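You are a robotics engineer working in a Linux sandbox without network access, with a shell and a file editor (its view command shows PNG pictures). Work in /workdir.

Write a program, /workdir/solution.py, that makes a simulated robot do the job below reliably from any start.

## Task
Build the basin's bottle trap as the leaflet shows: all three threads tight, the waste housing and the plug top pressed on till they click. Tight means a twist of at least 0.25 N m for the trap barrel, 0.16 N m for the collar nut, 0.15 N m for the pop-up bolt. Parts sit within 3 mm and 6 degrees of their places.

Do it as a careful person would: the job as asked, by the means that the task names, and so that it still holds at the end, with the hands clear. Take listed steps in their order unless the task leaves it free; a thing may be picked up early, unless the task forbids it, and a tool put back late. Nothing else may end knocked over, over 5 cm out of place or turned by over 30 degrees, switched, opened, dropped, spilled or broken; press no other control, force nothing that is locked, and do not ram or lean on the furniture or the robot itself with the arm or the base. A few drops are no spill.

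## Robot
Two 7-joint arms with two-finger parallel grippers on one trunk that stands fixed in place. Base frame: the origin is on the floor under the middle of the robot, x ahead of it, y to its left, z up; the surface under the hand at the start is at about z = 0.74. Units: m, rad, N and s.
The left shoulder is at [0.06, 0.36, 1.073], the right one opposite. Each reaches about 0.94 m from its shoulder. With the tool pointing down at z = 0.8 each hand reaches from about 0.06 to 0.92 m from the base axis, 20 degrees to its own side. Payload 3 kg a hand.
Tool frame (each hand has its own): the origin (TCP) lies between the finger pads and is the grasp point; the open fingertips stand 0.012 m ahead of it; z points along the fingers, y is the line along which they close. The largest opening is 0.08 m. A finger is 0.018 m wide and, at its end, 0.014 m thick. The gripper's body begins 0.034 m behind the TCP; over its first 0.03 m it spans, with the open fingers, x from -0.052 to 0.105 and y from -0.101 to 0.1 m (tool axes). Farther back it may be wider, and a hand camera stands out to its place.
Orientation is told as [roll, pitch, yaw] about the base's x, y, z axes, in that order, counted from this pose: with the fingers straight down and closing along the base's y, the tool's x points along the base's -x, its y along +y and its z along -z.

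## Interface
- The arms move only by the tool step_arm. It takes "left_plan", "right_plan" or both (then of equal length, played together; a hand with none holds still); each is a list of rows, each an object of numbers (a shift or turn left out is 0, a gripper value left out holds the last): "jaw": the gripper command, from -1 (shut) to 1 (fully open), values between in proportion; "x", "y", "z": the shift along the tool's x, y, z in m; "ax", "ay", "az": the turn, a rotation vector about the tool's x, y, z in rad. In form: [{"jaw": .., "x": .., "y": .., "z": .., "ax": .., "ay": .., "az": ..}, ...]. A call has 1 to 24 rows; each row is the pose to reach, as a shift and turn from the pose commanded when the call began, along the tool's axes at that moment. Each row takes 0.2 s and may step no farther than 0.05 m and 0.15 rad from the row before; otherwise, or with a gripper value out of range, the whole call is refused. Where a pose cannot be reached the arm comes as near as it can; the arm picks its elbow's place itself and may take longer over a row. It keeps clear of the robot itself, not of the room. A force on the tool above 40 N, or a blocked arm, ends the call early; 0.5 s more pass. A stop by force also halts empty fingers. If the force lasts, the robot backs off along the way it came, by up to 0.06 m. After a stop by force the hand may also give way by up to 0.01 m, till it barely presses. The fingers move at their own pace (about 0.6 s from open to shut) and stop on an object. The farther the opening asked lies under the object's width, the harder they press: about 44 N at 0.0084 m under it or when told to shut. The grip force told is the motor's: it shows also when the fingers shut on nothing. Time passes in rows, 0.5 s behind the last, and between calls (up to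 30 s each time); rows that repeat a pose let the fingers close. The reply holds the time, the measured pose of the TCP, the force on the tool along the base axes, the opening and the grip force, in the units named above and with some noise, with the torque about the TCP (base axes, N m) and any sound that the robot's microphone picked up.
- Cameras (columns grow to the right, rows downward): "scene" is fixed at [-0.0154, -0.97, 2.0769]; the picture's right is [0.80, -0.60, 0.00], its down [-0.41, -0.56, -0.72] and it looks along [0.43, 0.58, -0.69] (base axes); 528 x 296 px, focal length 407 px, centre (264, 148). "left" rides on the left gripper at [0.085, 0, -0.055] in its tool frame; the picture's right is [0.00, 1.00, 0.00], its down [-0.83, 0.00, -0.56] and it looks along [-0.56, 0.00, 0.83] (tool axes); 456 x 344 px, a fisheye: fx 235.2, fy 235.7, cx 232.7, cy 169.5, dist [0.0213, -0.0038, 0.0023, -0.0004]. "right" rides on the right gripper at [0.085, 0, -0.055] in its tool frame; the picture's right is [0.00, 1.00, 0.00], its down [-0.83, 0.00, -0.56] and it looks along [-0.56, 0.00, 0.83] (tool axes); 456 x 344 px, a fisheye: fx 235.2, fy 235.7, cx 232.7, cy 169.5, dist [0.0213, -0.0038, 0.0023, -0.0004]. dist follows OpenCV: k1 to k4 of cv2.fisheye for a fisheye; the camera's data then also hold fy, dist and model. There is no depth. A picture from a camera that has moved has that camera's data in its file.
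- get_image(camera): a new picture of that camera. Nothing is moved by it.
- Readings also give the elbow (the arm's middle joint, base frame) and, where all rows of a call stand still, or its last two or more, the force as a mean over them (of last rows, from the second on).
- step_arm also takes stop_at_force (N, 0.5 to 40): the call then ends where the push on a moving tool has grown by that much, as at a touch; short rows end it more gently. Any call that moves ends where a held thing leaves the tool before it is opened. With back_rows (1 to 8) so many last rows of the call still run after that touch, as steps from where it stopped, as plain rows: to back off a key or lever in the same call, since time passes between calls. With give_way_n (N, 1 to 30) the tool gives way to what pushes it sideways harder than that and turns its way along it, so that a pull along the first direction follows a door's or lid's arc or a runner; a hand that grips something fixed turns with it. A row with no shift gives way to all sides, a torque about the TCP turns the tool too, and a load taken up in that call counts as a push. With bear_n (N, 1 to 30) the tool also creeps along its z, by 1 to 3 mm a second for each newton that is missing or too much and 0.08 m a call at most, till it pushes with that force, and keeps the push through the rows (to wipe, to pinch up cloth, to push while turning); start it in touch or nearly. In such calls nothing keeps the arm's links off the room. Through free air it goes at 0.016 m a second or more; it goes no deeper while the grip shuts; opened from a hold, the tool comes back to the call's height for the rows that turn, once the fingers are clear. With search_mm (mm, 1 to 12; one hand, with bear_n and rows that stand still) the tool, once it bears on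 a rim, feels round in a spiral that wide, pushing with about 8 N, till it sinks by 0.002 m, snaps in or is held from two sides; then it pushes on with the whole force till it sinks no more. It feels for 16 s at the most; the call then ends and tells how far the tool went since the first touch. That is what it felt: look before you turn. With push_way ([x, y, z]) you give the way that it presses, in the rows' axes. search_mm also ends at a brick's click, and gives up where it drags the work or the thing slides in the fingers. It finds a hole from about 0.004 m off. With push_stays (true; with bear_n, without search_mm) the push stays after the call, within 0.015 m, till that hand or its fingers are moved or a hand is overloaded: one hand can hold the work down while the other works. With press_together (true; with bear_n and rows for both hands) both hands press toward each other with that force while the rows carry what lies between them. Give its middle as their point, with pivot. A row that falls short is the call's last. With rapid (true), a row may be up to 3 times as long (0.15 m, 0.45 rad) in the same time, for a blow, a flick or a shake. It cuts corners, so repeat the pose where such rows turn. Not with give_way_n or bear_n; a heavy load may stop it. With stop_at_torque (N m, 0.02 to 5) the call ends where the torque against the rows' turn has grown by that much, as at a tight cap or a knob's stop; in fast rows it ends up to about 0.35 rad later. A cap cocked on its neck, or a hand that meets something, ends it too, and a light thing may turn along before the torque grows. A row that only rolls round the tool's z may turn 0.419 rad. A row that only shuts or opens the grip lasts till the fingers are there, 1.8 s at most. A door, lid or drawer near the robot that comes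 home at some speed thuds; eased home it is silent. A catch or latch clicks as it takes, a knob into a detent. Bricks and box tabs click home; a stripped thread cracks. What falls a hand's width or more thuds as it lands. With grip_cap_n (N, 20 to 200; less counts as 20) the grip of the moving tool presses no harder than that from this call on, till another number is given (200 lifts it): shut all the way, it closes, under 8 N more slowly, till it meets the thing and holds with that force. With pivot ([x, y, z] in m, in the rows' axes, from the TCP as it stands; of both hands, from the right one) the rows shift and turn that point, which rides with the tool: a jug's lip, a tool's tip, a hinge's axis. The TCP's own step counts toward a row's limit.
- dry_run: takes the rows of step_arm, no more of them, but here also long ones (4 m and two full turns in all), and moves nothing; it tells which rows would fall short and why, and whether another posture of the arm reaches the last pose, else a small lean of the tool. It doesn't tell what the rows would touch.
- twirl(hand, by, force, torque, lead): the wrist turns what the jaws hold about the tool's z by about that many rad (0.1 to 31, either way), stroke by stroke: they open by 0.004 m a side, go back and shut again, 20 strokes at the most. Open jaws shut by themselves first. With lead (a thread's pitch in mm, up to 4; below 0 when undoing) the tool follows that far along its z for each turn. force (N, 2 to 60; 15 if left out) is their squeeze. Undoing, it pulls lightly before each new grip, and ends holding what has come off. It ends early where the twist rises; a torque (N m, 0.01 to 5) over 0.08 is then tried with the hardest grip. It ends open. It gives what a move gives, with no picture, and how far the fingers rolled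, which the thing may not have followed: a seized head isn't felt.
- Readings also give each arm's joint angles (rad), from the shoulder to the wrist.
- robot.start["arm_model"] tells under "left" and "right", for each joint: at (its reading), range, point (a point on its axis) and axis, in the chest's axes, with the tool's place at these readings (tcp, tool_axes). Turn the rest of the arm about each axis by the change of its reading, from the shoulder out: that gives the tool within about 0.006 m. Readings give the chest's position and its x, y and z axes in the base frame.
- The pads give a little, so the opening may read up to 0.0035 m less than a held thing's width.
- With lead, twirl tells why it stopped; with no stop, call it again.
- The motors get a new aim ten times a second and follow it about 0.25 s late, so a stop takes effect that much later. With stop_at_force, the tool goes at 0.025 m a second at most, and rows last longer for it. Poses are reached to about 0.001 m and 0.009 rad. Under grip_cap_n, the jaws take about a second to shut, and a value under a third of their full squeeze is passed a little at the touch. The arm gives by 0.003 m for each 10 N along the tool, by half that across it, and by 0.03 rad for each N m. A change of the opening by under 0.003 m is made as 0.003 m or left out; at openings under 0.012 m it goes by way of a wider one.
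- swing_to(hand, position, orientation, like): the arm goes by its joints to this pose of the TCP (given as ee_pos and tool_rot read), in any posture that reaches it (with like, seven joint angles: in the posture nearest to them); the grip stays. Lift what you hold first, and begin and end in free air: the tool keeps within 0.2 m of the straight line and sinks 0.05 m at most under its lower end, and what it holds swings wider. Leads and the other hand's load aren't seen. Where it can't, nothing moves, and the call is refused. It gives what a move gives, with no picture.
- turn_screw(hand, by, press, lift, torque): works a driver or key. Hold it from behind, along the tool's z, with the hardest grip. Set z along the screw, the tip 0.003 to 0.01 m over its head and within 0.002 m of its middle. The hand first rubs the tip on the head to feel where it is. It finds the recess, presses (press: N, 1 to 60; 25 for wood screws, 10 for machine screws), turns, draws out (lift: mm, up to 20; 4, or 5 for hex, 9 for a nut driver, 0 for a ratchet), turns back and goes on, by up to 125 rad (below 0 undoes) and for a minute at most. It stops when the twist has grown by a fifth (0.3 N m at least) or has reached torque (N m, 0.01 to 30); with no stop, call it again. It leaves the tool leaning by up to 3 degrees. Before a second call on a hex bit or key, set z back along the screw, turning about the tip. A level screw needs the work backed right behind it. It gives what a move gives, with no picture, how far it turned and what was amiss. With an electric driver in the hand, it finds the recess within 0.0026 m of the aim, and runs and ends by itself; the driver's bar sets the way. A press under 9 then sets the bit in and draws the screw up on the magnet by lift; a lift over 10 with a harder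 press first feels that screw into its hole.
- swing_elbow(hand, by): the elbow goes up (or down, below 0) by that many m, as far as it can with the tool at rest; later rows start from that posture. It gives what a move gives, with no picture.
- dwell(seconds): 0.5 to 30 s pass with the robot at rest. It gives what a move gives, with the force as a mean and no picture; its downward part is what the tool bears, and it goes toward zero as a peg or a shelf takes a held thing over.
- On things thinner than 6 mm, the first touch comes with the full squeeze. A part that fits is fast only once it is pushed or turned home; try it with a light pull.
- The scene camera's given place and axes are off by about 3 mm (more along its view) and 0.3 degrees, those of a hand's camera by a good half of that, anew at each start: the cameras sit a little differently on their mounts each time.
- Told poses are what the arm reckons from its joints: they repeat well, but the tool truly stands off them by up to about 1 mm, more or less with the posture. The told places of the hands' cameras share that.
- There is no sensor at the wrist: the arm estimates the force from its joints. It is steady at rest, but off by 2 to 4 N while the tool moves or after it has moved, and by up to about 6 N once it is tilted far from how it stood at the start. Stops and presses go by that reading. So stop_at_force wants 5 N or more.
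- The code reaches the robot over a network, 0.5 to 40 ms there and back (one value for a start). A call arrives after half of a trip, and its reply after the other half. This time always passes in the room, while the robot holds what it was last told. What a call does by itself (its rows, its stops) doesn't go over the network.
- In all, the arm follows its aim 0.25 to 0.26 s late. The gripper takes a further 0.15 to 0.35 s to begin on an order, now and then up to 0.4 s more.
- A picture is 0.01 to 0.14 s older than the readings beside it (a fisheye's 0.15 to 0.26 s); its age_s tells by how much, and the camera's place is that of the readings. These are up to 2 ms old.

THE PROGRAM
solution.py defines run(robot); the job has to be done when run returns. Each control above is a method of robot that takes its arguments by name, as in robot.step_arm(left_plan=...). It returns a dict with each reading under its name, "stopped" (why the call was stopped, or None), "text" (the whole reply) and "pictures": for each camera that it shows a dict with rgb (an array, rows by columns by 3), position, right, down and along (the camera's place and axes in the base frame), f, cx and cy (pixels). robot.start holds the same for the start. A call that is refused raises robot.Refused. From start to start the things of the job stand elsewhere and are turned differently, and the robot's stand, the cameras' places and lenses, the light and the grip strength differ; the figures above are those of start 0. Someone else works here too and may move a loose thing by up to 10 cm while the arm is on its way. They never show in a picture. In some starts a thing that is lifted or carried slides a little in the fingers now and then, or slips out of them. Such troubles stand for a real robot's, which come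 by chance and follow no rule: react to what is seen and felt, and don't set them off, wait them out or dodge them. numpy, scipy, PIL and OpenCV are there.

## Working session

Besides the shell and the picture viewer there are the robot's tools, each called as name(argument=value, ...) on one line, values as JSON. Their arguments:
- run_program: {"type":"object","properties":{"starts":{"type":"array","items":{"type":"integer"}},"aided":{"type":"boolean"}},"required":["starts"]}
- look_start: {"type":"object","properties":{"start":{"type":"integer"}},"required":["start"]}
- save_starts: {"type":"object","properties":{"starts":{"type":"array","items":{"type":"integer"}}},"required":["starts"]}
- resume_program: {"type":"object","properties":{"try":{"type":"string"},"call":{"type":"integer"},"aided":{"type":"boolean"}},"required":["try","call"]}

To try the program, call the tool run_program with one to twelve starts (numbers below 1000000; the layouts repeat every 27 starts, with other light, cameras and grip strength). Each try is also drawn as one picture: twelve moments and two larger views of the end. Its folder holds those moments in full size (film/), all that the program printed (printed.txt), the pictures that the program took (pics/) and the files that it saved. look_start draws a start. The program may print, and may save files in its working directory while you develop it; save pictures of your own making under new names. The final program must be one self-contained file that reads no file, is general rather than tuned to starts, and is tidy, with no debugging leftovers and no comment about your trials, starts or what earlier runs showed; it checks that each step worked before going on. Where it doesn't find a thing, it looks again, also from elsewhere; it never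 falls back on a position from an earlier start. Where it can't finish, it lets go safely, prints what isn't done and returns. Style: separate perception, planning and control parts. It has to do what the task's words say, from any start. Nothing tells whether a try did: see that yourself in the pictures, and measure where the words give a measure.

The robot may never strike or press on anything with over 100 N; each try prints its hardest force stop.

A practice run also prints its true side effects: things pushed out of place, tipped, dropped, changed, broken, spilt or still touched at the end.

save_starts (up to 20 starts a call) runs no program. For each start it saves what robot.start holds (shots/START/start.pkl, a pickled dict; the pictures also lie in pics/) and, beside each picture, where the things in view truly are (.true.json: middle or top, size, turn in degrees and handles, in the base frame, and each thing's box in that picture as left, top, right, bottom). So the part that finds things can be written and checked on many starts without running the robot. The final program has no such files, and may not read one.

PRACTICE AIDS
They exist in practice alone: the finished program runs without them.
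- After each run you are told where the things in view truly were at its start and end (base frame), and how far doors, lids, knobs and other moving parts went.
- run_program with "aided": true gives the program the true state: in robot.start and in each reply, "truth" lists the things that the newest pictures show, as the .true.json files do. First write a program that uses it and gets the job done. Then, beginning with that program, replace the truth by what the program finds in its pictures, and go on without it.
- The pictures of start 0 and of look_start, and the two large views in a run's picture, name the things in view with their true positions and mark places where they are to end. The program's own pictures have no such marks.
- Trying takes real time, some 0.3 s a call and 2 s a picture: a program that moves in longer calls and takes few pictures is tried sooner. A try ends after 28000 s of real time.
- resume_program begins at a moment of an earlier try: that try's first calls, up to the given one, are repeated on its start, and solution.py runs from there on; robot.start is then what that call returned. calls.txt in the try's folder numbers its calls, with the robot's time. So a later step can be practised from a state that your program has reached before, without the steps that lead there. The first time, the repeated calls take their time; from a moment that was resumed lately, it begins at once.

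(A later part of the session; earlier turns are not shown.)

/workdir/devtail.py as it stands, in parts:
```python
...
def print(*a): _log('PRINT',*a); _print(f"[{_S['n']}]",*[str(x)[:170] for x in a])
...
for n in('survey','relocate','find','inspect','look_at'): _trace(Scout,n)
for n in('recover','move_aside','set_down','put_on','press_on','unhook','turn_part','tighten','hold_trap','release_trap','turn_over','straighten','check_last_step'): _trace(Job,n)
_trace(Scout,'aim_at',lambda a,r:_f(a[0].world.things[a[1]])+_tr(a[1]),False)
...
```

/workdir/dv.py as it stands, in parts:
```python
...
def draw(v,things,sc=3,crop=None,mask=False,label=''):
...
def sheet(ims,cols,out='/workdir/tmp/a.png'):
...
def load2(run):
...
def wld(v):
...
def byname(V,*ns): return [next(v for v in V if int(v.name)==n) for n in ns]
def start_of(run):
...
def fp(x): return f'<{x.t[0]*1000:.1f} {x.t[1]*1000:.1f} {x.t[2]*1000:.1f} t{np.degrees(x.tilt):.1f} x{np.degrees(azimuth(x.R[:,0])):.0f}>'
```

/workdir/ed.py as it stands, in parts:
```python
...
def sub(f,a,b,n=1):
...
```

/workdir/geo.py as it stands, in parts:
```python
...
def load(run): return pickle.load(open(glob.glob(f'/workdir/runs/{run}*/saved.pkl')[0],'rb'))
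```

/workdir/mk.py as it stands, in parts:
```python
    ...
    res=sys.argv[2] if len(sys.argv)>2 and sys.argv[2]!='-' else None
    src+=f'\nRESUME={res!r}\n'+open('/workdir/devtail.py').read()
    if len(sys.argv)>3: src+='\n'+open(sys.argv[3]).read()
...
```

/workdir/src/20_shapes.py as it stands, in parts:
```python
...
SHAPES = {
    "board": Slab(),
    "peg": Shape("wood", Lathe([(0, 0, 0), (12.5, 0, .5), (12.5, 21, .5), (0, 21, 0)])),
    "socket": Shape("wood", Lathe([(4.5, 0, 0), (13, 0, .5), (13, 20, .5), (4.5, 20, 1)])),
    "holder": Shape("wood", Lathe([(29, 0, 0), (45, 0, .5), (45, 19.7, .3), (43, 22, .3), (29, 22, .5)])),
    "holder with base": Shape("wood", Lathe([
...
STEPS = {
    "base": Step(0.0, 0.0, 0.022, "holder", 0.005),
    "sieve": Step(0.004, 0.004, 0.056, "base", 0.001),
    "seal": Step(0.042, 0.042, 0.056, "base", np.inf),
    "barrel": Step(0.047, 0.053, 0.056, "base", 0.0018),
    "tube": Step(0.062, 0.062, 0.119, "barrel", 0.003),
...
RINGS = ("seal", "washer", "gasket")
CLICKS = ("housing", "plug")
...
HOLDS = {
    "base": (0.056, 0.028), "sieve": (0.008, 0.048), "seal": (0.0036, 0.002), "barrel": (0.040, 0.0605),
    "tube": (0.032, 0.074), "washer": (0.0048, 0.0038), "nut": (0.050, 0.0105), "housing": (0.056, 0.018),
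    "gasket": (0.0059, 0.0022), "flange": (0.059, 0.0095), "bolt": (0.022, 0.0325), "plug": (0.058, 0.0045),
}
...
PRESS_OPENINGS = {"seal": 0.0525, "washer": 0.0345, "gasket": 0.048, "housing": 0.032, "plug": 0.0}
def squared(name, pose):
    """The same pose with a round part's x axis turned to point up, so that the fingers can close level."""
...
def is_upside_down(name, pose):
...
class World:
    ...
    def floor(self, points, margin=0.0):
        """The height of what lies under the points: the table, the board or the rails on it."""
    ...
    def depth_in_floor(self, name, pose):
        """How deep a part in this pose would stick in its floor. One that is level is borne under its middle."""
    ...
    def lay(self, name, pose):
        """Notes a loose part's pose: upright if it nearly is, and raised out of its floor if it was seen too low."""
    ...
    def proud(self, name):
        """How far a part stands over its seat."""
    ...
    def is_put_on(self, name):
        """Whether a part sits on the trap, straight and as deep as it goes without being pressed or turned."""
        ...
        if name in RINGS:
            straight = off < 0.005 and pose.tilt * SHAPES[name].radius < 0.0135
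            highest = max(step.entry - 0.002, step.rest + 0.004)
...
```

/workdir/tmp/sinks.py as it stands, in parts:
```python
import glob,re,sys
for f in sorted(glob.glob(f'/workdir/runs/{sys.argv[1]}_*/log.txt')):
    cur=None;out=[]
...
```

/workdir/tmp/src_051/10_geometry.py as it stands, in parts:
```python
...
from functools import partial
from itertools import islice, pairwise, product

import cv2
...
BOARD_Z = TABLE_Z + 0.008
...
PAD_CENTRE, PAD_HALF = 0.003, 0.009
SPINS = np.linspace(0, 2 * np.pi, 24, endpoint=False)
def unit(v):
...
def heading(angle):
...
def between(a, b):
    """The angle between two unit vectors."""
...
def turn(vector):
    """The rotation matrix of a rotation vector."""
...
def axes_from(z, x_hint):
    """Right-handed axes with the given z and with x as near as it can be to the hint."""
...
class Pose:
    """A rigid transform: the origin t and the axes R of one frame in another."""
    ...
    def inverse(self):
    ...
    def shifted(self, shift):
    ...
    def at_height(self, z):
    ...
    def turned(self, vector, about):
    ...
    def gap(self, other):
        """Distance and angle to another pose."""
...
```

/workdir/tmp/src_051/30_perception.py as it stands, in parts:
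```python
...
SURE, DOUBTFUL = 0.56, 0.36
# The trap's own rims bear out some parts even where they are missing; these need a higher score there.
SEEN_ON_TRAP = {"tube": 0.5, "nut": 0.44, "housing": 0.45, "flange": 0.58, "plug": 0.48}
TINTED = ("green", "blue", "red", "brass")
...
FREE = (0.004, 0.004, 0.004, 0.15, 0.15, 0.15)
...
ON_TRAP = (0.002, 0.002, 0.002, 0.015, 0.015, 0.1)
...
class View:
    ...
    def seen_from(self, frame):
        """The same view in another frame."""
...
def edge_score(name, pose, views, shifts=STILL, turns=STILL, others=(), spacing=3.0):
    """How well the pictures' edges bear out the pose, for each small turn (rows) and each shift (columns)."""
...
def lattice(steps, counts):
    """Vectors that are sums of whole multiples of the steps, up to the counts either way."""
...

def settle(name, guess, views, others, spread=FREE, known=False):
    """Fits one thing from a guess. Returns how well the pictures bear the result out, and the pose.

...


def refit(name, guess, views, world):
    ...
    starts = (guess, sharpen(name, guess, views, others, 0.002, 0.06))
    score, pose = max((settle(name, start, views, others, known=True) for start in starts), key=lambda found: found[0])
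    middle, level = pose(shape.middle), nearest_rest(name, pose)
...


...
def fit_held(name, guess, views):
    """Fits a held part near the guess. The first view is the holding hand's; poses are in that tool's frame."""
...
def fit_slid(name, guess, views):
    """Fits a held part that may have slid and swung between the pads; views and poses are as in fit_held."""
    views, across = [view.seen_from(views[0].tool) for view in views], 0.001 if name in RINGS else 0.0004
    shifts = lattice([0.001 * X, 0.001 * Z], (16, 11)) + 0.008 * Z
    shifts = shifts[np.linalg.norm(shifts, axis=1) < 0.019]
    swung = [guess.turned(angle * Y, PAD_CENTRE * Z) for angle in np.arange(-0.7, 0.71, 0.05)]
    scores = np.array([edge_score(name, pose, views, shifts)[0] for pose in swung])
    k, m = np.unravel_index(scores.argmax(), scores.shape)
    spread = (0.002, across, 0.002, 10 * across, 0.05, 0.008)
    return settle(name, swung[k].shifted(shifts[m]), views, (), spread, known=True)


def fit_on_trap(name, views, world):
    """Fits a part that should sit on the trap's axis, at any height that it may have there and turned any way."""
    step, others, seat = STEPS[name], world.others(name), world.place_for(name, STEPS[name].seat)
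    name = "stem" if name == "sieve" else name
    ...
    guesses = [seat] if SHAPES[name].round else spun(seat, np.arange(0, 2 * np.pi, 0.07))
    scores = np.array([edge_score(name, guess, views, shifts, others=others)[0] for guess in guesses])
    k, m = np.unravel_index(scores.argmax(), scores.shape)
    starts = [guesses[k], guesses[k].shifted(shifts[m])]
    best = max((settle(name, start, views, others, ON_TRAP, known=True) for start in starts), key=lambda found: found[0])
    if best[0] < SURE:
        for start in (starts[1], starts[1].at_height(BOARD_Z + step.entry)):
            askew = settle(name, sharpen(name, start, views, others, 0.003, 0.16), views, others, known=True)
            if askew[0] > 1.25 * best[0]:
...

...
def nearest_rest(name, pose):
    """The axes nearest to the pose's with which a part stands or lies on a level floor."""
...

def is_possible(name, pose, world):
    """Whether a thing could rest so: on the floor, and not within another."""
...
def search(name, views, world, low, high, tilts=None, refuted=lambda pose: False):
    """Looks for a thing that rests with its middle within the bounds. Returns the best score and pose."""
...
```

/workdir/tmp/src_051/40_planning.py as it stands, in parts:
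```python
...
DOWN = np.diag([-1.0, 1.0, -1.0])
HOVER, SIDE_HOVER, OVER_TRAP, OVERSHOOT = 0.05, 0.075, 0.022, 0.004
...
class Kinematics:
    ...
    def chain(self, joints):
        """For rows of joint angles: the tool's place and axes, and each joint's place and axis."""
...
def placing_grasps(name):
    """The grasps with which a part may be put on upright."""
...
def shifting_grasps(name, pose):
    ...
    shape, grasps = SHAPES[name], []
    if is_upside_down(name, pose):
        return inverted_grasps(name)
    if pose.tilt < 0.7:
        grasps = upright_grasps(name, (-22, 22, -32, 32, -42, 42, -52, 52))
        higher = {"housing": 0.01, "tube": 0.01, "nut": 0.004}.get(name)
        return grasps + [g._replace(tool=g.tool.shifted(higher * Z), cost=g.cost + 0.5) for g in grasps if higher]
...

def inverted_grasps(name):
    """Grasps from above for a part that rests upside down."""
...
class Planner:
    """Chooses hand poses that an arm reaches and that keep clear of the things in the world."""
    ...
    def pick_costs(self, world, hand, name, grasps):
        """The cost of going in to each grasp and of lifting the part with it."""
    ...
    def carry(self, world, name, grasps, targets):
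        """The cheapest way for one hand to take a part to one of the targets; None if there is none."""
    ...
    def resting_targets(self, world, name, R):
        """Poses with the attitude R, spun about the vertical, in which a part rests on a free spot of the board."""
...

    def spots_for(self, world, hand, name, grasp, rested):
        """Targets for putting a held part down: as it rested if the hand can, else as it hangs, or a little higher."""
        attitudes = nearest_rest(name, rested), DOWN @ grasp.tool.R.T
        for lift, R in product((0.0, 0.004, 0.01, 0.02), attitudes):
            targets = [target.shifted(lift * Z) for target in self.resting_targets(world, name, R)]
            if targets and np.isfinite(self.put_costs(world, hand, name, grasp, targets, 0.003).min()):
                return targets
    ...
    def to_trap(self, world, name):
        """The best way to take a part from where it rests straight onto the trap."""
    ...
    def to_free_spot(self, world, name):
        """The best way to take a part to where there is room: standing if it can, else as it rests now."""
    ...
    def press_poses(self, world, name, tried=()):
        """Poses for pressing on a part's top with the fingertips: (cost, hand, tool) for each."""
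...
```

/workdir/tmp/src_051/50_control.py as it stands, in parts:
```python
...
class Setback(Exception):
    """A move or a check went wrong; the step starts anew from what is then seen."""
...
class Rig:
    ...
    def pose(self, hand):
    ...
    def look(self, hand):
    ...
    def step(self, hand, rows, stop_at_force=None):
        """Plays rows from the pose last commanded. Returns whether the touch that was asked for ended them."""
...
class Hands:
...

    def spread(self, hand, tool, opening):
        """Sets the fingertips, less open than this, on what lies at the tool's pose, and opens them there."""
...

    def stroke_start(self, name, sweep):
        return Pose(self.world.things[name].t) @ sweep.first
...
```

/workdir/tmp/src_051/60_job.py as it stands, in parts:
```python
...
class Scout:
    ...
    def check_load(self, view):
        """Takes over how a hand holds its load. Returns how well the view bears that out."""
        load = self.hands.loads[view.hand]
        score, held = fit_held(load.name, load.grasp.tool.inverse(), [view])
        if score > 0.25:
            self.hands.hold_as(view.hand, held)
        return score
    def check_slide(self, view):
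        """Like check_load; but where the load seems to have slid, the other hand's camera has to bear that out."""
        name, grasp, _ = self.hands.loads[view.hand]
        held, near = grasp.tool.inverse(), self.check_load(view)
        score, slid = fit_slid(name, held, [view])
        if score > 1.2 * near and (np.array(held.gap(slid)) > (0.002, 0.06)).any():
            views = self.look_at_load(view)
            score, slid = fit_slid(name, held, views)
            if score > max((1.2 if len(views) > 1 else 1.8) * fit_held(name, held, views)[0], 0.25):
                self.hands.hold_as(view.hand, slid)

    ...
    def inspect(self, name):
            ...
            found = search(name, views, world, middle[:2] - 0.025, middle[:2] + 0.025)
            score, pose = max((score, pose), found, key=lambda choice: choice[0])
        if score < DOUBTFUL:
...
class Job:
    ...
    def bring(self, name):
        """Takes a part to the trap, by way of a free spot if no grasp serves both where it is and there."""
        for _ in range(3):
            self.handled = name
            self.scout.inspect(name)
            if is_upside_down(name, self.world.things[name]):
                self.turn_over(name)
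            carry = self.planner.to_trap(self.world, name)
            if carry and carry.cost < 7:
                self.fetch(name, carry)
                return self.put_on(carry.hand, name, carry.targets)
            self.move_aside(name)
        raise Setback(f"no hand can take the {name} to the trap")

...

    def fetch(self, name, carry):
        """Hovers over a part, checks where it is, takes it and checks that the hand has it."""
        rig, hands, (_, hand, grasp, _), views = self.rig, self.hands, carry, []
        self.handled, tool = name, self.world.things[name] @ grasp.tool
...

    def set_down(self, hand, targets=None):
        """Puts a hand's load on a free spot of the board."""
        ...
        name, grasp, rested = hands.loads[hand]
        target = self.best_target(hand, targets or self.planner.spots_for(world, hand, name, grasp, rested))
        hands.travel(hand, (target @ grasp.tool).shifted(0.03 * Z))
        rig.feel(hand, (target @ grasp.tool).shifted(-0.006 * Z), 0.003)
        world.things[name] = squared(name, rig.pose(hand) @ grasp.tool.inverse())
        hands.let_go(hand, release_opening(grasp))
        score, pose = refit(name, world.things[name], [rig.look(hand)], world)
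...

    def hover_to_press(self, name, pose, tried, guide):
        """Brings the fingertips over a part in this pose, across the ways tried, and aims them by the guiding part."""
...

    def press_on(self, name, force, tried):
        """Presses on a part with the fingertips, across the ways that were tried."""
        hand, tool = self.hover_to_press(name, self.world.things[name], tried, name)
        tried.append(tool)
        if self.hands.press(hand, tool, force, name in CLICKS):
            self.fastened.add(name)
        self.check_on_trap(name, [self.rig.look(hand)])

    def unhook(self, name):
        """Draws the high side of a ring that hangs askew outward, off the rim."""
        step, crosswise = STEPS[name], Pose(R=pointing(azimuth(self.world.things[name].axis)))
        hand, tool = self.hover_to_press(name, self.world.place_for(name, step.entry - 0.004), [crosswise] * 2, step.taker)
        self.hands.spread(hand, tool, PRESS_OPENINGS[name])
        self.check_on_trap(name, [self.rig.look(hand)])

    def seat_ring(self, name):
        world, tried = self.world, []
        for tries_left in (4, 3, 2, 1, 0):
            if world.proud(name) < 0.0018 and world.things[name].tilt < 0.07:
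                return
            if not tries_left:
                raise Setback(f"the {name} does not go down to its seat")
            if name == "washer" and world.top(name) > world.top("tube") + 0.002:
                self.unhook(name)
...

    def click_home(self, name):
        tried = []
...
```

```bash
cd /workdir; cat dv.py; ls runs/051_start271/pics | head -5; ls runs/051_start271/pics | wc -l
```

```text
import glob,pickle,numpy as np,cv2
def build(upto='99'):
    return ''.join(open(f).read() for f in sorted(glob.glob('/workdir/src/*.py')) if f.split('/')[-1][:2]<=upto)
exec(compile(build(),'built','exec'))
TN={'hair sieve':'sieve','base seal':'seal','dip tube':'tube','tube washer':'washer','waste gasket':'gasket','strainer flange':'flange','trap barrel':'barrel','collar nut':'nut','waste housing':'housing','pop-up bolt':'bolt','plug top':'plug','trap base':'base','grey draining board':'holder'}
def rpy2R(r): return Rotation.from_euler('xyz',r).as_matrix()@np.diag([-1.,1,-1])
def tpose(t):
    n=TN[t['name']]; s=SHAPES[n]; c=np.array(t['centre']); y=np.radians(t['yaw'])
    if n=='holder': return Pose([c[0],c[1],BOARD_Z])
    if t['tilt']>60:
        a=heading(y-np.pi/2)*(-1 if n=='bolt' else 1); ti=np.radians(t['tilt']); a=a*np.sin(ti)+Z*np.cos(ti); R=axes_from(a,heading(y))
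    else: R=axes_from(Z,heading(y))
    off=s.middle+(0.0175*X if n=='barrel' else 0)
    P=Pose(c-R@off,R)
    if t['tilt']==0 and abs(P.t[2]-BOARD_Z)<0.0012: P.t[2]=BOARD_Z
    return P
def loadrun(run):
    S=pickle.load(open(f'/workdir/runs/{run}/saved.pkl','rb')); mounts={h:Pose() for h in HANDS}; out=[]
    for s in S:
        h=s['cam']
        if h=='scene': continue
        r=s['read']; v=View(s['pic'],h,Pose(r[h+'_ee_pos'],rpy2R(r[h+'_tool_rot'])),r[h+'_width'],mounts)
        v.name=s['name']; v.rgb=s['pic']['rgb']; v.raw={TN[t['name']]:t for t in (s['truth'] or []) if t['name'] in TN}; v.truth={k:tpose(t) for k,t in v.raw.items()}; out.append(v)
    return out
def draw(v,things,sc=3,crop=None,mask=False,label=''):
    im=np.ascontiguousarray(v.rgb).copy()
    if mask: im[v.open_to<1]=(im[v.open_to<1]*0.7+np.array([60,0,60])).astype(np.uint8)
    im=cv2.resize(im,None,fx=sc,fy=sc,interpolation=cv2.INTER_CUBIC)
    for n,p in things.items():
        c=Contour(v,n,p,things.items())
        for q,w in zip(c.pixels,c.weights):
            cv2.circle(im,tuple(np.rint(((q+0.5)*sc-0.5)*16).astype(int)),16,(255,0,0) if w>0.4 else (255,0,255),-1,cv2.LINE_AA,4)
    if crop is not None:
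        c,r=crop; u=((v.project(c)+0.5)*sc).astype(int); r=int(r*sc); im=np.pad(im,((r,r),(r,r),(0,0)))
        u=np.clip(u,0,np.array(im.shape[1::-1])-2*r); im=im[u[1]:u[1]+2*r,u[0]:u[0]+2*r]
    im=np.ascontiguousarray(im[::-1,::-1]); cv2.putText(im,label,(4,16),0,0.55,(255,255,0),2); return im
def sheet(ims,cols,out='/workdir/tmp/a.png'):
    H=max(i.shape[0] for i in ims);W=max(i.shape[1] for i in ims)
    ims=[np.pad(i,((0,H-i.shape[0]),(0,W-i.shape[1]),(0,0))) for i in ims]
    while len(ims)%cols: ims.append(np.zeros_like(ims[0]))
    cv2.imwrite(out,np.vstack([np.hstack(ims[i:i+cols]) for i in range(0,len(ims),cols)])[:,:,::-1])
def load2(run):
    S=pickle.load(open(f'/workdir/runs/{run}/saved.pkl','rb')); V=loadrun(run)
    for k,(s,v) in enumerate(zip(S,V)):
        v.k=k; v.mounts={h:Pose(*p) for h,p in s['mounts'].items()}; v.things={n:Pose(*p) for n,p in s['things'].items()}; v.built=s['built']; v.read=s['read']
    return V
def wld(v):
    w=World(); w.things=dict(v.things); w.built=list(v.built); w.board=Pose(w.things['holder'].t,turn(Z*(azimuth(w.things['peg'].t-w.things['holder'].t)-np.arctan2(.32,.06)))); return w
def byname(V,*ns): return [next(v for v in V if int(v.name)==n) for n in ns]
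def start_of(run):
    return pickle.load(open(sorted(glob.glob(f'/workdir/runs/{run}/state*.pkl'))[0],'rb'))['start']
def fp(x): return f'<{x.t[0]*1000:.1f} {x.t[1]*1000:.1f} {x.t[2]*1000:.1f} t{np.degrees(x.tilt):.1f} x{np.degrees(azimuth(x.R[:,0])):.0f}>'
000_left.json
000_left.png
000_right.json
000_right.png
000_scene.json
418
```

```bash
cd /workdir; cat > tmp/v.py <<'EOF'
exec(open('/workdir/dv.py').read())
V=load2('051_start271'); print([v.name for v in V if 285<int(v.name)<380])
ims=[]
def near(V,n): return min(V,key=lambda v:abs(int(v.name)-n))
for n in (297,303,307,321,325,340,343,347):
    v=near(V,n); c=np.array(v.raw['washer']['centre']) if 'washer' in v.raw else np.array([.74,-.03,.905])
    ims.append(draw(v,{},3,(c,60),label=f'271 {v.name} {v.hand}'))
V=load2('051_start294'); print([v.name for v in V if 360<int(v.name)<425])
for n in (369,379,398,414):
    v=near(V,n); c=np.array(v.raw['washer']['centre']) if 'washer' in v.raw else np.array([.74,.07,.905])
    ims.append(draw(v,{},3,(c,60),label=f'294 {v.name} {v.hand}'))
sheet(ims,4)
EOF
python tmp/v.py
```

```text
['287', '290', '297', '300', '303', '307', '320', '325', '329', '338', '343', '347', '355', '360', '364', '372', '376']
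['361', '369', '372', '375', '380', '394', '398', '402', '410', '414', '418']
```

View /workdir/tmp/a.png

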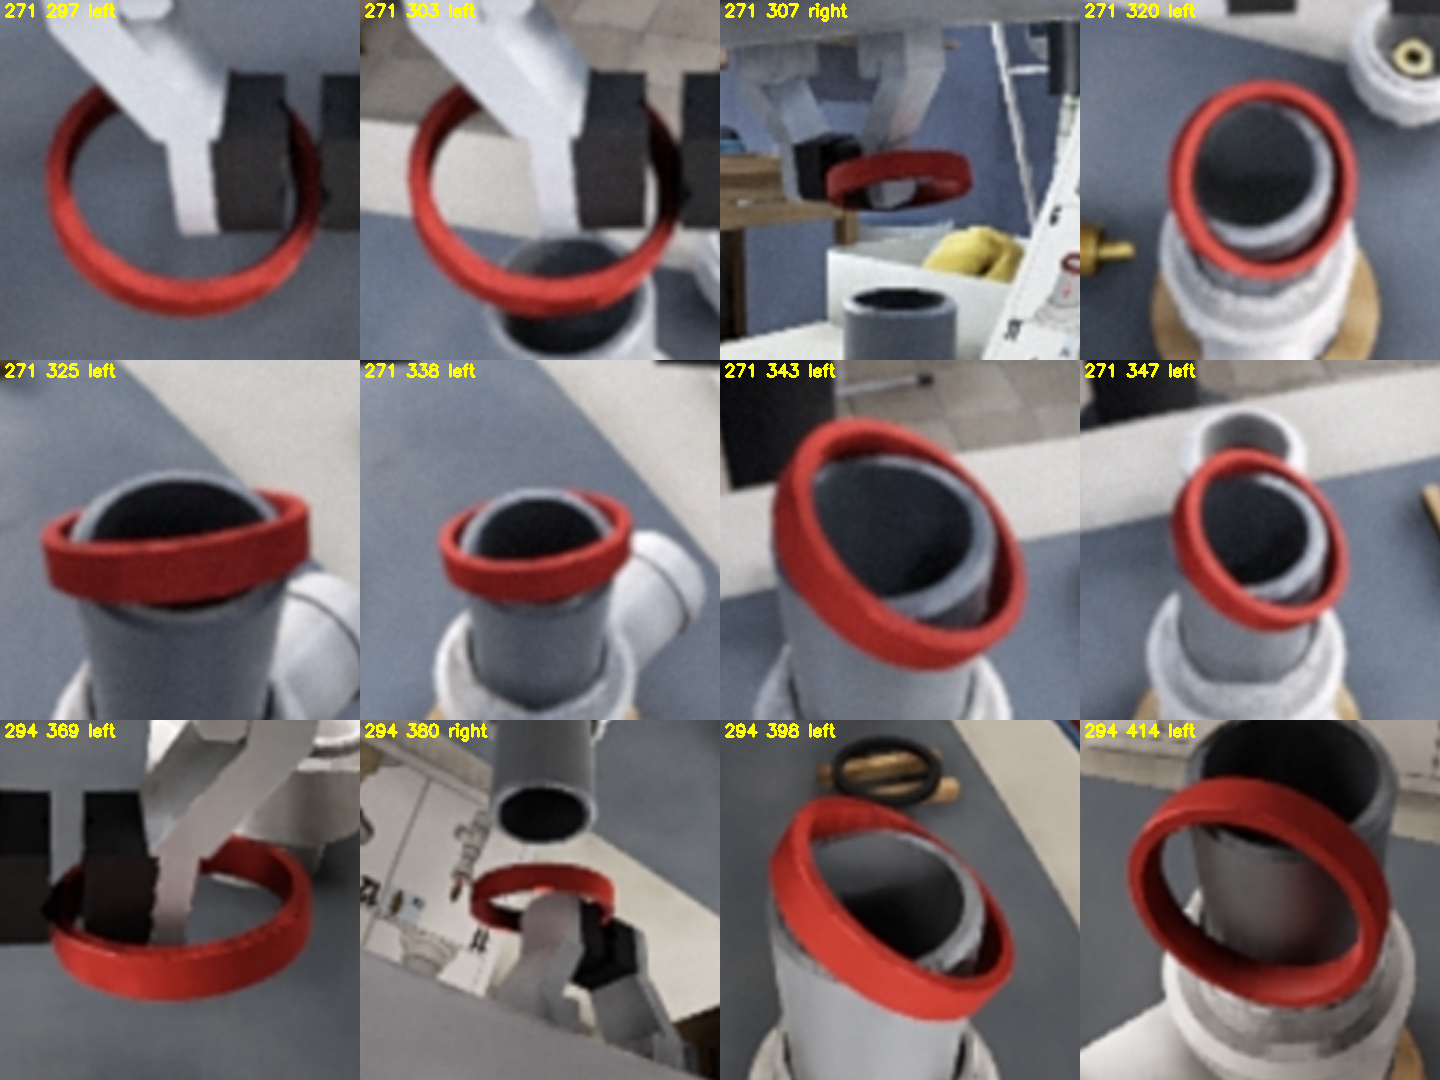

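```bash
cd /workdir; cat > tmp/v.py <<'EOF'
exec(open('/workdir/dv.py').read())
import re,sys,time
def fit_pinched(name, guess, views):
    views=[view.seen_from(views[0].tool) for view in views]
    shifts=lattice([0.001*X,0.001*Y,0.001*Z],(2,1,3))
    swung=[guess.turned(swing,0.01*Z) for swing in lattice([0.1*X,0.1*Y],(6,6))]
    scores=np.array([edge_score(name,pose,views,shifts)[0] for pose in swung])
    k,m=np.unravel_index(scores.argmax(),scores.shape)
    return settle(name,swung[k].shifted(shifts[m]),views,(),(0.001,0.001,0.001,0.04,0.04,0.008),known=True)
for run in sorted(glob.glob('runs/051_start*'))+sorted(glob.glob('runs/040_start*')):
    L=open(run+'/log.txt').read().split('\n'); V=None; first=False
    for l in L:
        if re.search(r' take \w+ (washer|gasket|seal)',l): first=True
        m=re.match(r'\s*(\d+)\s+\d+\s+fit_held (washer|gasket|seal) <(\S+) (\S+) (\S+) t(\S+) x(\S+)>.*-> \((\S+) .*TRUTH .* t(\d+)',l)
        if m and first:
            first=False
            if m[2]!='washer' and '051' not in run: continue
            V=V or load2(run[5:]); v=byname(V,int(m[1]))[0]
            t=np.array([float(m[k]) for k in(3,4,5)])/1000; ti=np.radians(180-float(m[6]))
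            gs=[Pose(t,turn(s*ti*Y)@np.diag([1.,-1,-1])) for s in(1,-1)]
            g=min(gs,key=lambda g:abs(g(np.array([0,0,.0034]))[0]))
            t0=time.time(); s0,p0=fit_held(m[2],g,[v]); s,p=fit_pinched(m[2],g,[v])
            print(run[5:],m[1],m[2],f'near {s0:.2f} free {s:.2f} swing {np.degrees(between(p.axis,g.axis)):.0f} world tilt {np.degrees((v.tool@p).tilt):.0f} truth {m[9]} err',np.round(((v.tool@p)(SHAPES[m[2]].middle)-v.raw[m[2]]["centre"])*1000,1),f'{time.time()-t0:.1f}s')
EOF
python tmp/v.py
```

```text
051_start270 98 seal near 0.73 free 0.74 swing 0 world tilt 1 truth 1 err [ 0.2 -0.3  0.4] 0.7s
051_start270 428 washer near 0.64 free 0.67 swing 1 world tilt 1 truth 0 err [-2.1 -0.5 -2. ] 0.5s
051_start270 640 gasket near 0.76 free 0.76 swing 0 world tilt 0 truth 0 err [ 0.   0.3 -0.3] 0.7s
051_start271 97 seal near 0.66 free 0.66 swing 1 world tilt 1 truth 1 err [-1.6  1.1  0.1] 0.7s
051_start271 297 washer near 0.26 free 0.64 swing 24 world tilt 24 truth 20 err [-1.5 -0.2 -2.3] 0.5s
051_start273 118 seal near 0.73 free 0.73 swing 0 world tilt 0 truth 1 err [0.2 0.1 0.1] 0.7s
051_start273 343 washer near 0.65 free 0.65 swing 1 world tilt 1 truth 0 err [-0.1  0.5  0.5] 0.5s
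051_start273 584 gasket near 0.68 free 0.65 swing 0 world tilt 1 truth 0 err [-0.3 -0.9 -0.9] 0.7s
051_start274 116 seal near 0.71 free 0.71 swing 0 world tilt 0 truth 0 err [-0.   0.2 -0.9] 0.7s
051_start274 319 washer near 0.57 free 0.65 swing 1 world tilt 1 truth 0 err [ 1.3 -0.6 -1.8] 0.5s
051_start274 561 gasket near 0.77 free 0.78 swing 1 world tilt 0 truth 1 err [-0.9  2.1 -1.7] 0.6s
051_start275 93 seal near 0.65 free 0.67 swing 1 world tilt 1 truth 1 err [-0.5 -0.2 -0.8] 0.7s
051_start275 359 washer near 0.49 free 0.55 swing 1 world tilt 1 truth 3 err [ 0.6  1.4 -1.9] 0.5s
051_start275 602 gasket near 0.75 free 0.77 swing 1 world tilt 1 truth 1 err [-0.   1.2 -1.4] 0.7s
051_start276 103 seal near 0.67 free 0.68 swing 2 world tilt 2 truth 3 err [-0.8  0.7 -0.7] 0.7s
051_start276 387 washer near 0.59 free 0.60 swing 0 world tilt 2 truth 1 err [-1.8  0.8 -1. ] 0.5s
051_start276 619 gasket near 0.76 free 0.76 swing 0 world tilt 0 truth 0 err [-1.3 -0.4 -0.8] 0.7s
051_start280 94 seal near 0.71 free 0.73 swing 0 world tilt 1 truth 0 err [ 0.3 -0.4 -1.7] 0.7s
051_start280 352 washer near 0.64 free 0.64 swing 0 world tilt 0 truth 1 err [ 0.2 -0.9 -1.3] 0.5s
051_start280 592 gasket near 0.77 free 0.78 swing 1 world tilt 1 truth 1 err [-0.9  0.2 -1. ] 0.7s
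051_start280 652 gasket near 0.50 free 0.73 swing 1 world tilt 17 truth 17 err [-0.   1.3 -0.9] 0.6s
051_start281 98 seal near 0.67 free 0.67 swing 0 world tilt 0 truth 0 err [-0.3 -0.5 -1. ] 0.7s
051_start281 424 washer near 0.40 free 0.56 swing 8 world tilt 8 truth 5 err [-2.7  0.  -2.6] 0.5s
051_start281 672 gasket near 0.76 free 0.78 swing 0 world tilt 1 truth 1 err [-1.3 -0.3  0.3] 0.6s
051_start283 63 washer near 0.02 free 0.43 swing 36 world tilt 36 truth 28 err [-3.9 -1.4 -3.9] 0.5s
051_start283 118 seal near 0.74 free 0.75 swing 1 world tilt 1 truth 0 err [-0.3 -0.  -0.1] 0.7s
051_start283 317 washer near 0.63 free 0.63 swing 0 world tilt 0 truth 0 err [-0.8 -1.4  0.4] 0.5s
051_start283 547 gasket near 0.75 free 0.76 swing 1 world tilt 1 truth 1 err [-0.7 -0.7 -0.2] 0.7s
051_start289 96 seal near 0.69 free 0.70 swing 0 world tilt 0 truth 0 err [ 0.5 -0.  -0.3] 0.7s
051_start289 338 washer near 0.51 free 0.58 swing 3 world tilt 3 truth 0 err [ 2.2  2.  -1.8] 0.5s
051_start289 642 gasket near 0.75 free 0.76 swing 1 world tilt 1 truth 1 err [-0.6  0.2  0.7] 0.7s
051_start292 66 washer near 0.52 free 0.69 swing 8 world tilt 8 truth 7 err [ 1.   1.6 -1.9] 0.5s
051_start292 151 seal near 0.70 free 0.71 swing 1 world tilt 1 truth 1 err [ 1.2  1.4 -1.2] 0.7s
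051_start292 410 washer near 0.59 free 0.64 swing 0 world tilt 0 truth 1 err [ 1.2  1.7 -0.9] 0.5s
051_start292 639 gasket near 0.71 free 0.71 swing 0 world tilt 0 truth 0 err [ 2.   1.1 -0.6] 0.7s
051_start294 115 seal near 0.71 free 0.71 swing 1 world tilt 1 truth 0 err [ 0.2 -0.1 -1.4] 0.8s
051_start294 347 washer near 0.64 free 0.65 swing 4 world tilt 21 truth 20 err [-1.4  0.3 -1.9] 0.5s
051_start294 369 washer near 0.12 free 0.63 swing 13 world tilt 14 truth 15 err [ 0.9 -0.4 -1.6] 0.5s
040_start13 73 washer near 0.60 free 0.64 swing 1 world tilt 1 truth 1 err [ 0.1  2.3 -0.6] 0.5s
040_start13 413 washer near 0.61 free 0.62 swing 3 world tilt 3 truth 0 err [ 2.3 -0.5 -3.6] 0.5s
040_start13 479 washer near 0.47 free 0.60 swing 5 world tilt 25 truth 25 err [ 2.4 -1.1 -3.1] 0.6s
040_start15 386 washer near 0.23 free 0.57 swing 1 world tilt 1 truth 1 err [ 0.1 -0.7  0.7] 0.5s
040_start15 541 washer near 0.05 free 0.18 swing 23 world tilt 4 truth 1 err [-0.3 -3.1 63.8] 0.5s
040_start17 347 washer near 0.59 free 0.67 swing 12 world tilt 12 truth 5 err [ 0.8 -1.3 -3.1] 0.5s
040_start17 371 washer near 0.63 free 0.65 swing 1 world tilt 1 truth 0 err [0.  1.6 0.1] 0.5s
040_start17 432 washer near 0.53 free 0.57 swing 2 world tilt 26 truth 26 err [-0.6  1.7 -0.5] 0.5s
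040_start2 65 washer near 0.48 free 0.48 swing 0 world tilt 0 truth 1 err [-2.1 -0.   0.6] 0.5s
040_start2 328 washer near 0.48 free 0.51 swing 5 world tilt 5 truth 0 err [-0.6  2.  -0.6] 0.5s
040_start20 326 washer near 0.51 free 0.57 swing 1 world tilt 2 truth 0 err [-2.5  0.1 -1.4] 0.5s
040_start22 65 washer near 0.12 free 0.50 swing 13 world tilt 13 truth 12 err [ 0.3 -0.7 -1.1] 0.5s
040_start22 385 washer near 0.55 free 0.57 swing 2 world tilt 2 truth 0 err [ 0.3 -0.4 -0.9] 0.5s
040_start24 464 washer near 0.65 free 0.68 swing 2 world tilt 21 truth 21 err [ 1.5  0.  -1. ] 0.5s
040_start24 485 washer near 0.60 free 0.63 swing 3 world tilt 3 truth 0 err [ 0.4 -1.8 -1.8] 0.5s
040_start25 339 washer near 0.56 free 0.59 swing 3 world tilt 3 truth 0 err [-3.1 -1.6 -1.7] 0.5s
040_start25 405 washer near 0.33 free 0.56 swing 12 world tilt 30 truth 32 err [ 1.1 -0.5 -3.5] 0.5s
040_start25 447 washer near 0.59 free 0.61 swing 2 world tilt 2 truth 0 err [-2.3 -1.4 -1.4] 0.5s
040_start26 474 washer near 0.63 free 0.62 swing 0 world tilt 1 truth 1 err [ 1.3  0.6 -1.9] 0.5s
040_start4 326 washer near 0.59 free 0.63 swing 0 world tilt 0 truth 0 err [ 0.8 -0.  -1.6] 0.5s
040_start8 418 washer near 0.64 free 0.68 swing 6 world tilt 21 truth 21 err [-0.6 -0.4 -0.9] 0.5s
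040_start8 437 washer near 0.56 free 0.63 swing 1 world tilt 1 truth 0 err [-2.  -0.6 -1.2] 0.5s
```

```bash
cd /workdir; cat runs/051_start*/log.txt runs/040_start*/log.txt | grep 'fit_on_trap washer' | sed -E 's/ +/ /g' | grep -oE '\-> \([0-9.]+ <[^>]*>|TRUTH.* t[0-9]+' | paste - - | awk '{print substr($2,2,4), $6, $NF}' | sort -n | awk '{printf "%s(%s/%s) ",$1,$2,$3}'
```

```text
0(t0.1/t180) 0(t0.1/x0>) 0(t0.1/x0>) 0(t28.5/t38) 0.13(->/x-0>) 0.13(->/x-0>) 0.13(->/x-3>) 0.13(->/x0>) 0.13(->/x0>) 0.31(t18.3/t38) 0.36(t0.0/t78) 0.36(t25.5/t33) 0.37(t0.1/t33) 0.37(t28.7/t37) 0.38(t24.7/t38) 0.41(t30.8/t38) 0.44(t29.7/t38) 0.45(t30.5/t36) 0.46(t33.5/t38) 0.48(t31.2/t37) 0.51(t0.1/t0) 0.51(t28.5/t38) 0.51(t29.7/t31) 0.51(t31.2/t35) 0.51(t32.0/t33) 0.52(t0.1/t0) 0.52(t30.5/t36) 0.52(t32.5/t34) 0.53(t33.4/t33) 0.53(t34.4/t38) 0.54(t0.1/t0) 0.54(t33.3/t32) 0.54(t33.5/t34) 0.55(t0.0/t0) 0.55(t0.1/t0) 0.55(t0.1/t0) 0.55(t0.1/t0) 0.55(t27.0/t31) 0.56(t21.0/t21) 0.56(t33.1/t33) 0.57(t0.0/t0) 0.58(t0.1/t0) 0.59(t0.1/t0) 0.59(t0.2/t0) 0.60(t0.1/t0) 0.60(t0.2/t0) 0.60(t30.3/t33) 0.60(t32.8/t35) 0.61(t0.0/t0) 0.61(t0.2/t0) 0.61(t19.5/t20) 0.61(t29.8/t32) 0.61(t30.5/t33) 0.62(t0.1/t0) 0.62(t17.1/t20) 0.62(t18.3/t20) 0.62(t29.6/t32) 0.62(t31.2/t33) 0.62(t31.3/t33) 0.63(t0.0/t0) 0.63(t20.7/t21) 0.63(t24.5/t24) 0.63(t30.6/t30) 0.63(t30.6/t33) 0.63(t32.7/t34) 0.64(t0.2/t0) 0.64(t0.2/t0) 0.64(t24.7/t24) 0.64(t30.6/t32) 0.64(t31.1/t33) 0.64(t31.4/t33) 0.64(t31.5/t33) 0.64(t31.6/t33) 0.64(t32.0/t33) 0.65(t0.1/t0) 0.65(t20.6/t20) 0.65(t21.1/t21) 0.65(t29.3/t31) 0.65(t30.8/t32) 0.65(t30.9/t33) 0.65(t31.2/t33) 0.65(t31.7/t33) 0.65(t32.0/t31) 0.65(t32.1/t33) 0.66(t19.2/t20) 0.66(t24.1/t24) 0.66(t30.5/t30) 0.66(t31.9/t33) 0.66(t32.2/t32) 0.66(t32.5/t33) 0.66(t35.8/t38) 0.67(t22.7/t24) 0.67(t24.4/t24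) 0.67(t24.5/t24) 0.67(t30.0/t30) 0.67(t31.5/t33) 0.67(t31.9/t33) 0.67(t32.0/t33) 0.67(t32.1/t33) 0.67(t32.1/t33) 0.68(t17.2/t17) 0.68(t19.7/t20) 0.68(t21.2/t21) 0.68(t31.1/t30) 0.68(t32.1/t33) 0.68(t32.5/t33) 0.68(t32.8/t33) 0.68(t33.7/t33) 0.69(t24.9/t24) 0.69(t25.2/t24) 0.69(t31.1/t30) 0.69(t31.1/t33) 0.69(t32.3/t33) 0.69(t32.5/t33) 0.69(t32.6/t33) 0.69(t32.9/t33) 0.70(t18.5/t17) 0.70(t24.7/t24) 0.70(t32.1/t33) 0.70(t32.6/t33) 0.71(t20.4/t21) 0.71(t24.4/t24) 0.71(t29.3/t29) 0.71(t31.1/t30) 0.71(t32.6/t33) 0.71(t33.2/t33) 0.71(t33.8/t33) 0.72(t19.2/t17) 0.72(t19.6/t20) 0.72(t32.3/t33) 
```

```bash
cd /workdir; cat > tmp/e.py <<'EOF'
import sys; sys.path.insert(0,'/workdir')
from ed import sub
# perception
sub('30','''SEEN_ON_TRAP = {"tube": 0.5, "nut": 0.44,''','''SEEN_ON_TRAP = {"tube": 0.5, "washer": 0.42, "nut": 0.44,''')
sub('30','''    """Fits a held part that may have slid and swung between the pads; views and poses are as in fit_held."""
    views, across = [view.seen_from(views[0].tool) for view in views], 0.001 if name in RINGS else 0.0004
    shifts = lattice([0.001 * X, 0.001 * Z], (16, 11)) + 0.008 * Z
    shifts = shifts[np.linalg.norm(shifts, axis=1) < 0.019]
    swung = [guess.turned(angle * Y, PAD_CENTRE * Z) for angle in np.arange(-0.7, 0.71, 0.05)]
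    scores = np.array([edge_score(name, pose, views, shifts)[0] for pose in swung])
    k, m = np.unravel_index(scores.argmax(), scores.shape)
    spread = (0.002, across, 0.002, 10 * across, 0.05, 0.008)
    return settle(name, swung[k].shifted(shifts[m]), views, (), spread, known=True)
''','''    """Fits a held part that may have slid and swung between the pads; views and poses are as in fit_held.

    A ring that is held by its wall may have tipped any way.
    """
    views = [view.seen_from(views[0].tool) for view in views]
    if name in RINGS:
        swung = [guess.turned(swing, 0.01 * Z) for swing in lattice([0.1 * X, 0.1 * Y], (7, 6))]
        shifts, spread = lattice(0.001 * np.eye(3), (2, 1, 3)), (0.001, 0.001, 0.001, 0.04, 0.04, 0.008)
    else:
        swung = [guess.turned(angle * Y, PAD_CENTRE * Z) for angle in np.arange(-0.7, 0.71, 0.05)]
        shifts = lattice([0.001 * X, 0.001 * Z], (16, 11)) + 0.008 * Z
        shifts, spread = shifts[np.linalg.norm(shifts, axis=1) < 0.019], (0.002, 0.0004, 0.002, 0.004, 0.05, 0.008)
    return settle(name, likeliest(name, swung, shifts, views)[1], views, (), spread, known=True)
''')
sub('30','''def settle(name, guess, views, others, spread=FREE, known=False):''','''def likeliest(name, poses, shifts, views, others=()):
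    """Of all these poses with all these shifts, the one that the edges bear out best: unshifted and shifted."""
    scores = np.array([edge_score(name, pose, views, shifts, others=others)[0] for pose in poses])
    k, m = np.unravel_index(scores.argmax(), scores.shape)
    return poses[k], poses[k].shifted(shifts[m])


def settle(name, guess, views, others, spread=FREE, known=False):''')
sub('30','''    scores = np.array([edge_score(name, guess, views, shifts, others=others)[0] for guess in guesses])
    k, m = np.unravel_index(scores.argmax(), scores.shape)
    starts = [guesses[k], guesses[k].shifted(shifts[m])]
    best = max((settle(name, start, views, others, ON_TRAP, known=True) for start in starts), key=lambda found: found[0])
    if best[0] < SURE:
        for start in (starts[1], starts[1].at_height(BOARD_Z + step.entry)):
''','''    starts = likeliest(name, guesses, shifts, views, others)
    best = max((settle(name, start, views, others, ON_TRAP, known=True) for start in starts), key=itemgetter(0))
    if best[0] < SURE:
        starts = [starts[1], starts[1].at_height(BOARD_Z + step.entry)]
        if name in RINGS:
            high = seat.at_height(BOARD_Z + step.entry - 0.006)
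            hanging = [high.turned(0.01 / SHAPES[name].radius * heading(spin), high.t) for spin in SPINS]
            starts.append(likeliest(name, hanging, lattice(0.0015 * np.eye(3), (2, 2, 2)), views, others)[1])
        for start in starts:
''')
sub('30','key=lambda found: found[0])','key=itemgetter(0))',0)
sub('10','from itertools import islice, pairwise, product\n','from itertools import chain, islice, pairwise, product\nfrom operator import itemgetter\n')
sub('30','''def is_possible(name, pose, world):''','''def dropped(name, pose, world):
    """The pose in which a part comes to rest when it is let go in this one just over its floor."""
    R = nearest_rest(name, pose)
    rest = Pose(pose(SHAPES[name].middle) - R @ SHAPES[name].middle, R)
    return rest.shifted(world.depth_in_floor(name, rest) * Z)


def is_possible(name, pose, world):''')
# shapes
sub('20','pose.tilt * SHAPES[name].radius < 0.0135','pose.tilt < (0.2 if name == "washer" else 0.33)')
# planning
sub('40','''    if is_upside_down(name, pose):
        return inverted_grasps(name)
''','''    if is_upside_down(name, pose):
        return inverted_grasps(name)
    if name in RINGS and pose.t[2] > BOARD_Z + 0.03:
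        return hanging_grasps(name, pose)
''')
sub('40','''def inverted_grasps(name):''','''def hanging_grasps(name, pose):
    """Grasps by the high side of a ring that hangs askew on a rim, with the fingertips just over that rim."""
    shape, uphill = SHAPES[name], axes_from(pose.axis, Z)[:, 0]
    offset, outward = shape.radius - HOLDS[name][0] / 2, unit(uphill * (1, 1, 0))
    wall = pose(shape.middle) + offset * uphill
    level = Pose(wall - offset * outward, axes_from(Z, outward))
    level = level.at_height(BOARD_Z + STEPS[name].entry + 0.0015 - HOLDS[name][1])
    grasps = [grasp for grasp in placing_grasps(name) if grasp.tool(0.01 * Z)[0] > 0.95 * offset]
    return [grasp._replace(tool=pose.inverse() @ level @ grasp.tool.shifted(grasp.cost * 0.0004 * Z)) for grasp in grasps]


def inverted_grasps(name):''')
sub('40','''    def spots_for(self, world, hand, name, grasp, rested):
        """Targets for putting a held part down: as it rested if the hand can, else as it hangs, or a little higher."""
        attitudes = nearest_rest(name, rested), DOWN @ grasp.tool.R.T
        for lift, R in product((0.0, 0.004, 0.01, 0.02), attitudes):
            targets = [target.shifted(lift * Z) for target in self.resting_targets(world, name, R)]
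            if targets''','''    def spots_for(self, world, hand, name, grasp, rested, planned):
        """Targets for putting a held part down: as planned, else as it rested or as it hangs, or a little higher."""
        attitudes = nearest_rest(name, rested), DOWN @ grasp.tool.R.T
        spares = ([target.shifted(lift * Z) for target in self.resting_targets(world, name, R)]
                  for lift, R in product((0.0, 0.004, 0.01, 0.02), attitudes))
        for targets in chain([planned], spares):
            if targets''')
# control
import re
p='/workdir/src/50_control.py'; s=open(p).read()
a=s.index('    def spread(self'); b=s.index('    def stroke_start'); open(p,'w').write(s[:a]+s[b:])
p='/workdir/src/60_job.py'; s=open(p).read()
a=s.index('    def hover_to_press(self'); b=s.index('    def click_home')
s=s[:a]+'''    def press_on(self, name, force, tried):
        """Presses on a part with the fingertips, across the ways that were tried."""
        rig, hands, world = self.rig, self.hands, self.world
        options = self.planner.press_poses(world, name, tried)
        if not options:
            raise Setback(f"no hand can press on the {name}")
        _, hand, tool = min(options, key=lambda o: o[0] + rig.pose(o[1]).gap(o[2]) @ np.array([2.0, 0.2]))
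        self.handled, before = name, world.things[name].t
        hands.travel(hand, tool.shifted(HOVER * Z), PRESS_OPENINGS[name], world.built)
        self.scout.aim_at(name, [rig.look(hand)])
        tried.append(tool.shifted(world.things[name].t - before))
        if hands.press(hand, tried[-1], force, name in CLICKS):
            self.fastened.add(name)
        self.check_on_trap(name, [rig.look(hand)])

    def seat_ring(self, name):
        tried = []
        while self.world.proud(name) > 0.0018 or self.world.things[name].tilt > 0.07:
            if len(tried) == 4:
                raise Setback(f"the {name} does not go down to its seat")
            self.press_on(name, 8 + 4 * len(tried), tried)

'''+s[b:]
open(p,'w').write(s)
sub('60','''        load = self.hands.loads[view.hand]
        score, held = fit_held(load.name, load.grasp.tool.inverse(), [view])
        if score > 0.25:
''','''        name, grasp, _ = self.hands.loads[view.hand]
        score, held = fit_held(name, grasp.tool.inverse(), [view])
        if name in RINGS and score < SURE:
            tipped = fit_slid(name, grasp.tool.inverse(), [view])
            if tipped[0] > 1.3 * score:
                score, held = tipped
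        if score > 0.25:
''')
sub('60','''        """Takes a part to the trap, by way of a free spot if no grasp serves both where it is and there."""
        for _ in range(3):
''','''        """Takes a part to the trap, by way of a free spot if no grasp serves both where it is and there.

        A ring that tips between the pads is put down again and taken a little deeper.
        """
        deeper = 0.0
        for _ in range(5):
''')
sub('60','''            if carry and carry.cost < 7:
                self.fetch(name, carry)
                return self.put_on(carry.hand, name, carry.targets)
            self.move_aside(name)
''','''            if carry is None or carry.cost > 7:
                self.move_aside(name)
                continue
            self.fetch(name, carry.hand, carry.grasp._replace(tool=carry.grasp.tool.shifted(-deeper * Z)))
            if name not in RINGS or between(self.hands.loads[carry.hand].grasp.tool.R[2], carry.grasp.tool.R[2]) < 0.16:
                return self.put_on(carry.hand, name, carry.targets)
            self.set_down(carry.hand)
            deeper = min(deeper + 0.0007, 0.0014)
''')
sub('60','''        self.fetch(name, carry)
        return carry''','''        self.fetch(name, carry.hand, carry.grasp)
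        return carry''')
sub('60','''    def fetch(self, name, carry):''','''    def fetch(self, name, hand, grasp):''')
sub('60','''        rig, hands, (_, hand, grasp, _), views = self.rig, self.hands, carry, []''','''        rig, hands, views = self.rig, self.hands, []''')
sub('60','''    def set_down(self, hand, targets=None):''','''    def set_down(self, hand, planned=()):''')
sub('60','''targets or self.planner.spots_for(world, hand, name, grasp, rested))''','''self.planner.spots_for(world, hand, name, grasp, rested, planned))''')
sub('60','''        world.things[name] = squared(name, rig.pose(hand) @ grasp.tool.inverse())
''','''        world.lay(name, dropped(name, rig.pose(hand) @ grasp.tool.inverse(), world))
''')
sub('60','key=lambda choice: choice[0])','key=itemgetter(0))',0)
sub('40','key=lambda choice: choice[0])','key=itemgetter(0))',0)
sub('devtail.py',"'unhook',","")
EOF
python tmp/e.py; cat > tmp/v.py <<'EOF'
exec(open('/workdir/dv.py').read())
V=load2('051_start271'); pl=Planner(start_of('051_start271'))
for ns in ((320,325),(338,343),(355,360)):
    vs=byname(V,*ns); w=wld(vs[1]); s,p=fit_on_trap('washer',vs,w); print(ns,round(s,2),fp(p))
    w.things['washer']=p; w.built=[b for b in w.built if b!='washer']
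    print(w.is_put_on('washer'), pl.to_trap(w,'washer'))
    G=hanging_grasps('washer',p); print(len(G), np.round(pl.pick_costs(w,'left','washer',G),1))
    c=pl.to_free_spot(w,'washer'); print(c and (c.cost,c.hand,fp(p@c.grasp.tool)))
V=load2('051_start294'); pl=Planner(start_of('051_start294'))
for ns in ((394,398),(410,414)):
    vs=byname(V,*ns); w=wld(vs[1]); s,p=fit_on_trap('washer',vs,w); print(ns,round(s,2),fp(p))
    w.things['washer']=p; w.built=[b for b in w.built if b!='washer']
    c=pl.to_free_spot(w,'washer'); print(c and (c.cost,c.hand,fp(p@c.grasp.tool)))
EOF
python tmp/v.py; ls runs/051_start271/state* runs/051_start294/state*
```

```text
(320, 325) 0.66 <739.1 -27.6 902.2 t32.3 x-3>
False None
42 [3.1 inf 3.7 inf inf 5.8 3.3 inf 3.7 inf inf inf 5.  inf 5.5 3.7 inf 3.5
 inf inf inf 3.1 3.7 inf inf inf 5.7 3.4 3.7 inf inf inf 5.  inf 5.5 inf
 3.7 3.5 inf inf inf inf]
None
(338, 343) 0.52 <738.8 -26.8 899.6 t29.8 x-3>
False None
42 [3.1 inf 3.7 inf inf 5.7 3.4 inf 3.7 inf inf inf inf inf 5.5 3.8 inf 3.6
 inf inf inf 3.1 3.7 inf inf inf 5.7 3.4 3.7 inf inf inf inf inf 5.5 inf
 3.8 3.6 inf inf inf inf]
None
(355, 360) 0.67 <739.3 -28.0 902.1 t32.1 x-2>
False None
42 [3.1 inf 3.7 inf inf 5.7 3.4 inf 3.7 inf inf inf inf inf 5.5 3.8 inf 3.6
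 inf inf inf 3.1 3.7 inf inf inf 5.7 3.4 3.7 inf inf inf inf inf 5.5 inf
 3.8 3.6 inf inf inf inf]
None
(394, 398) 0.69 <738.7 69.0 902.8 t31.1 x2>
None
(410, 414) 0.36 <738.8 71.2 873.1 t0.0 x-0>
(np.float64(2.799239864483775), 'left', '<721.6 71.0 921.5 t180.0 x91>')
runs/051_start271/state1008.pkl
runs/051_start271/state1074.pkl
runs/051_start271/state115.pkl
runs/051_start271/state206.pkl
runs/051_start271/state250.pkl
runs/051_start271/state283.pkl
runs/051_start271/state394.pkl
runs/051_start271/state461.pkl
runs/051_start271/state48.pkl
runs/051_start271/state529.pkl
runs/051_start271/state595.pkl
runs/051_start271/state663.pkl
runs/051_start271/state732.pkl
runs/051_start271/state803.pkl
runs/051_start271/state81.pkl
runs/051_start271/state871.pkl
runs/051_start271/state938.pkl
runs/051_start294/state103.pkl
runs/051_start294/state130.pkl
runs/051_start294/state209.pkl
runs/051_start294/state294.pkl
runs/051_start294/state326.pkl
runs/051_start294/state49.pkl
runs/051_start294/state72.pkl
```

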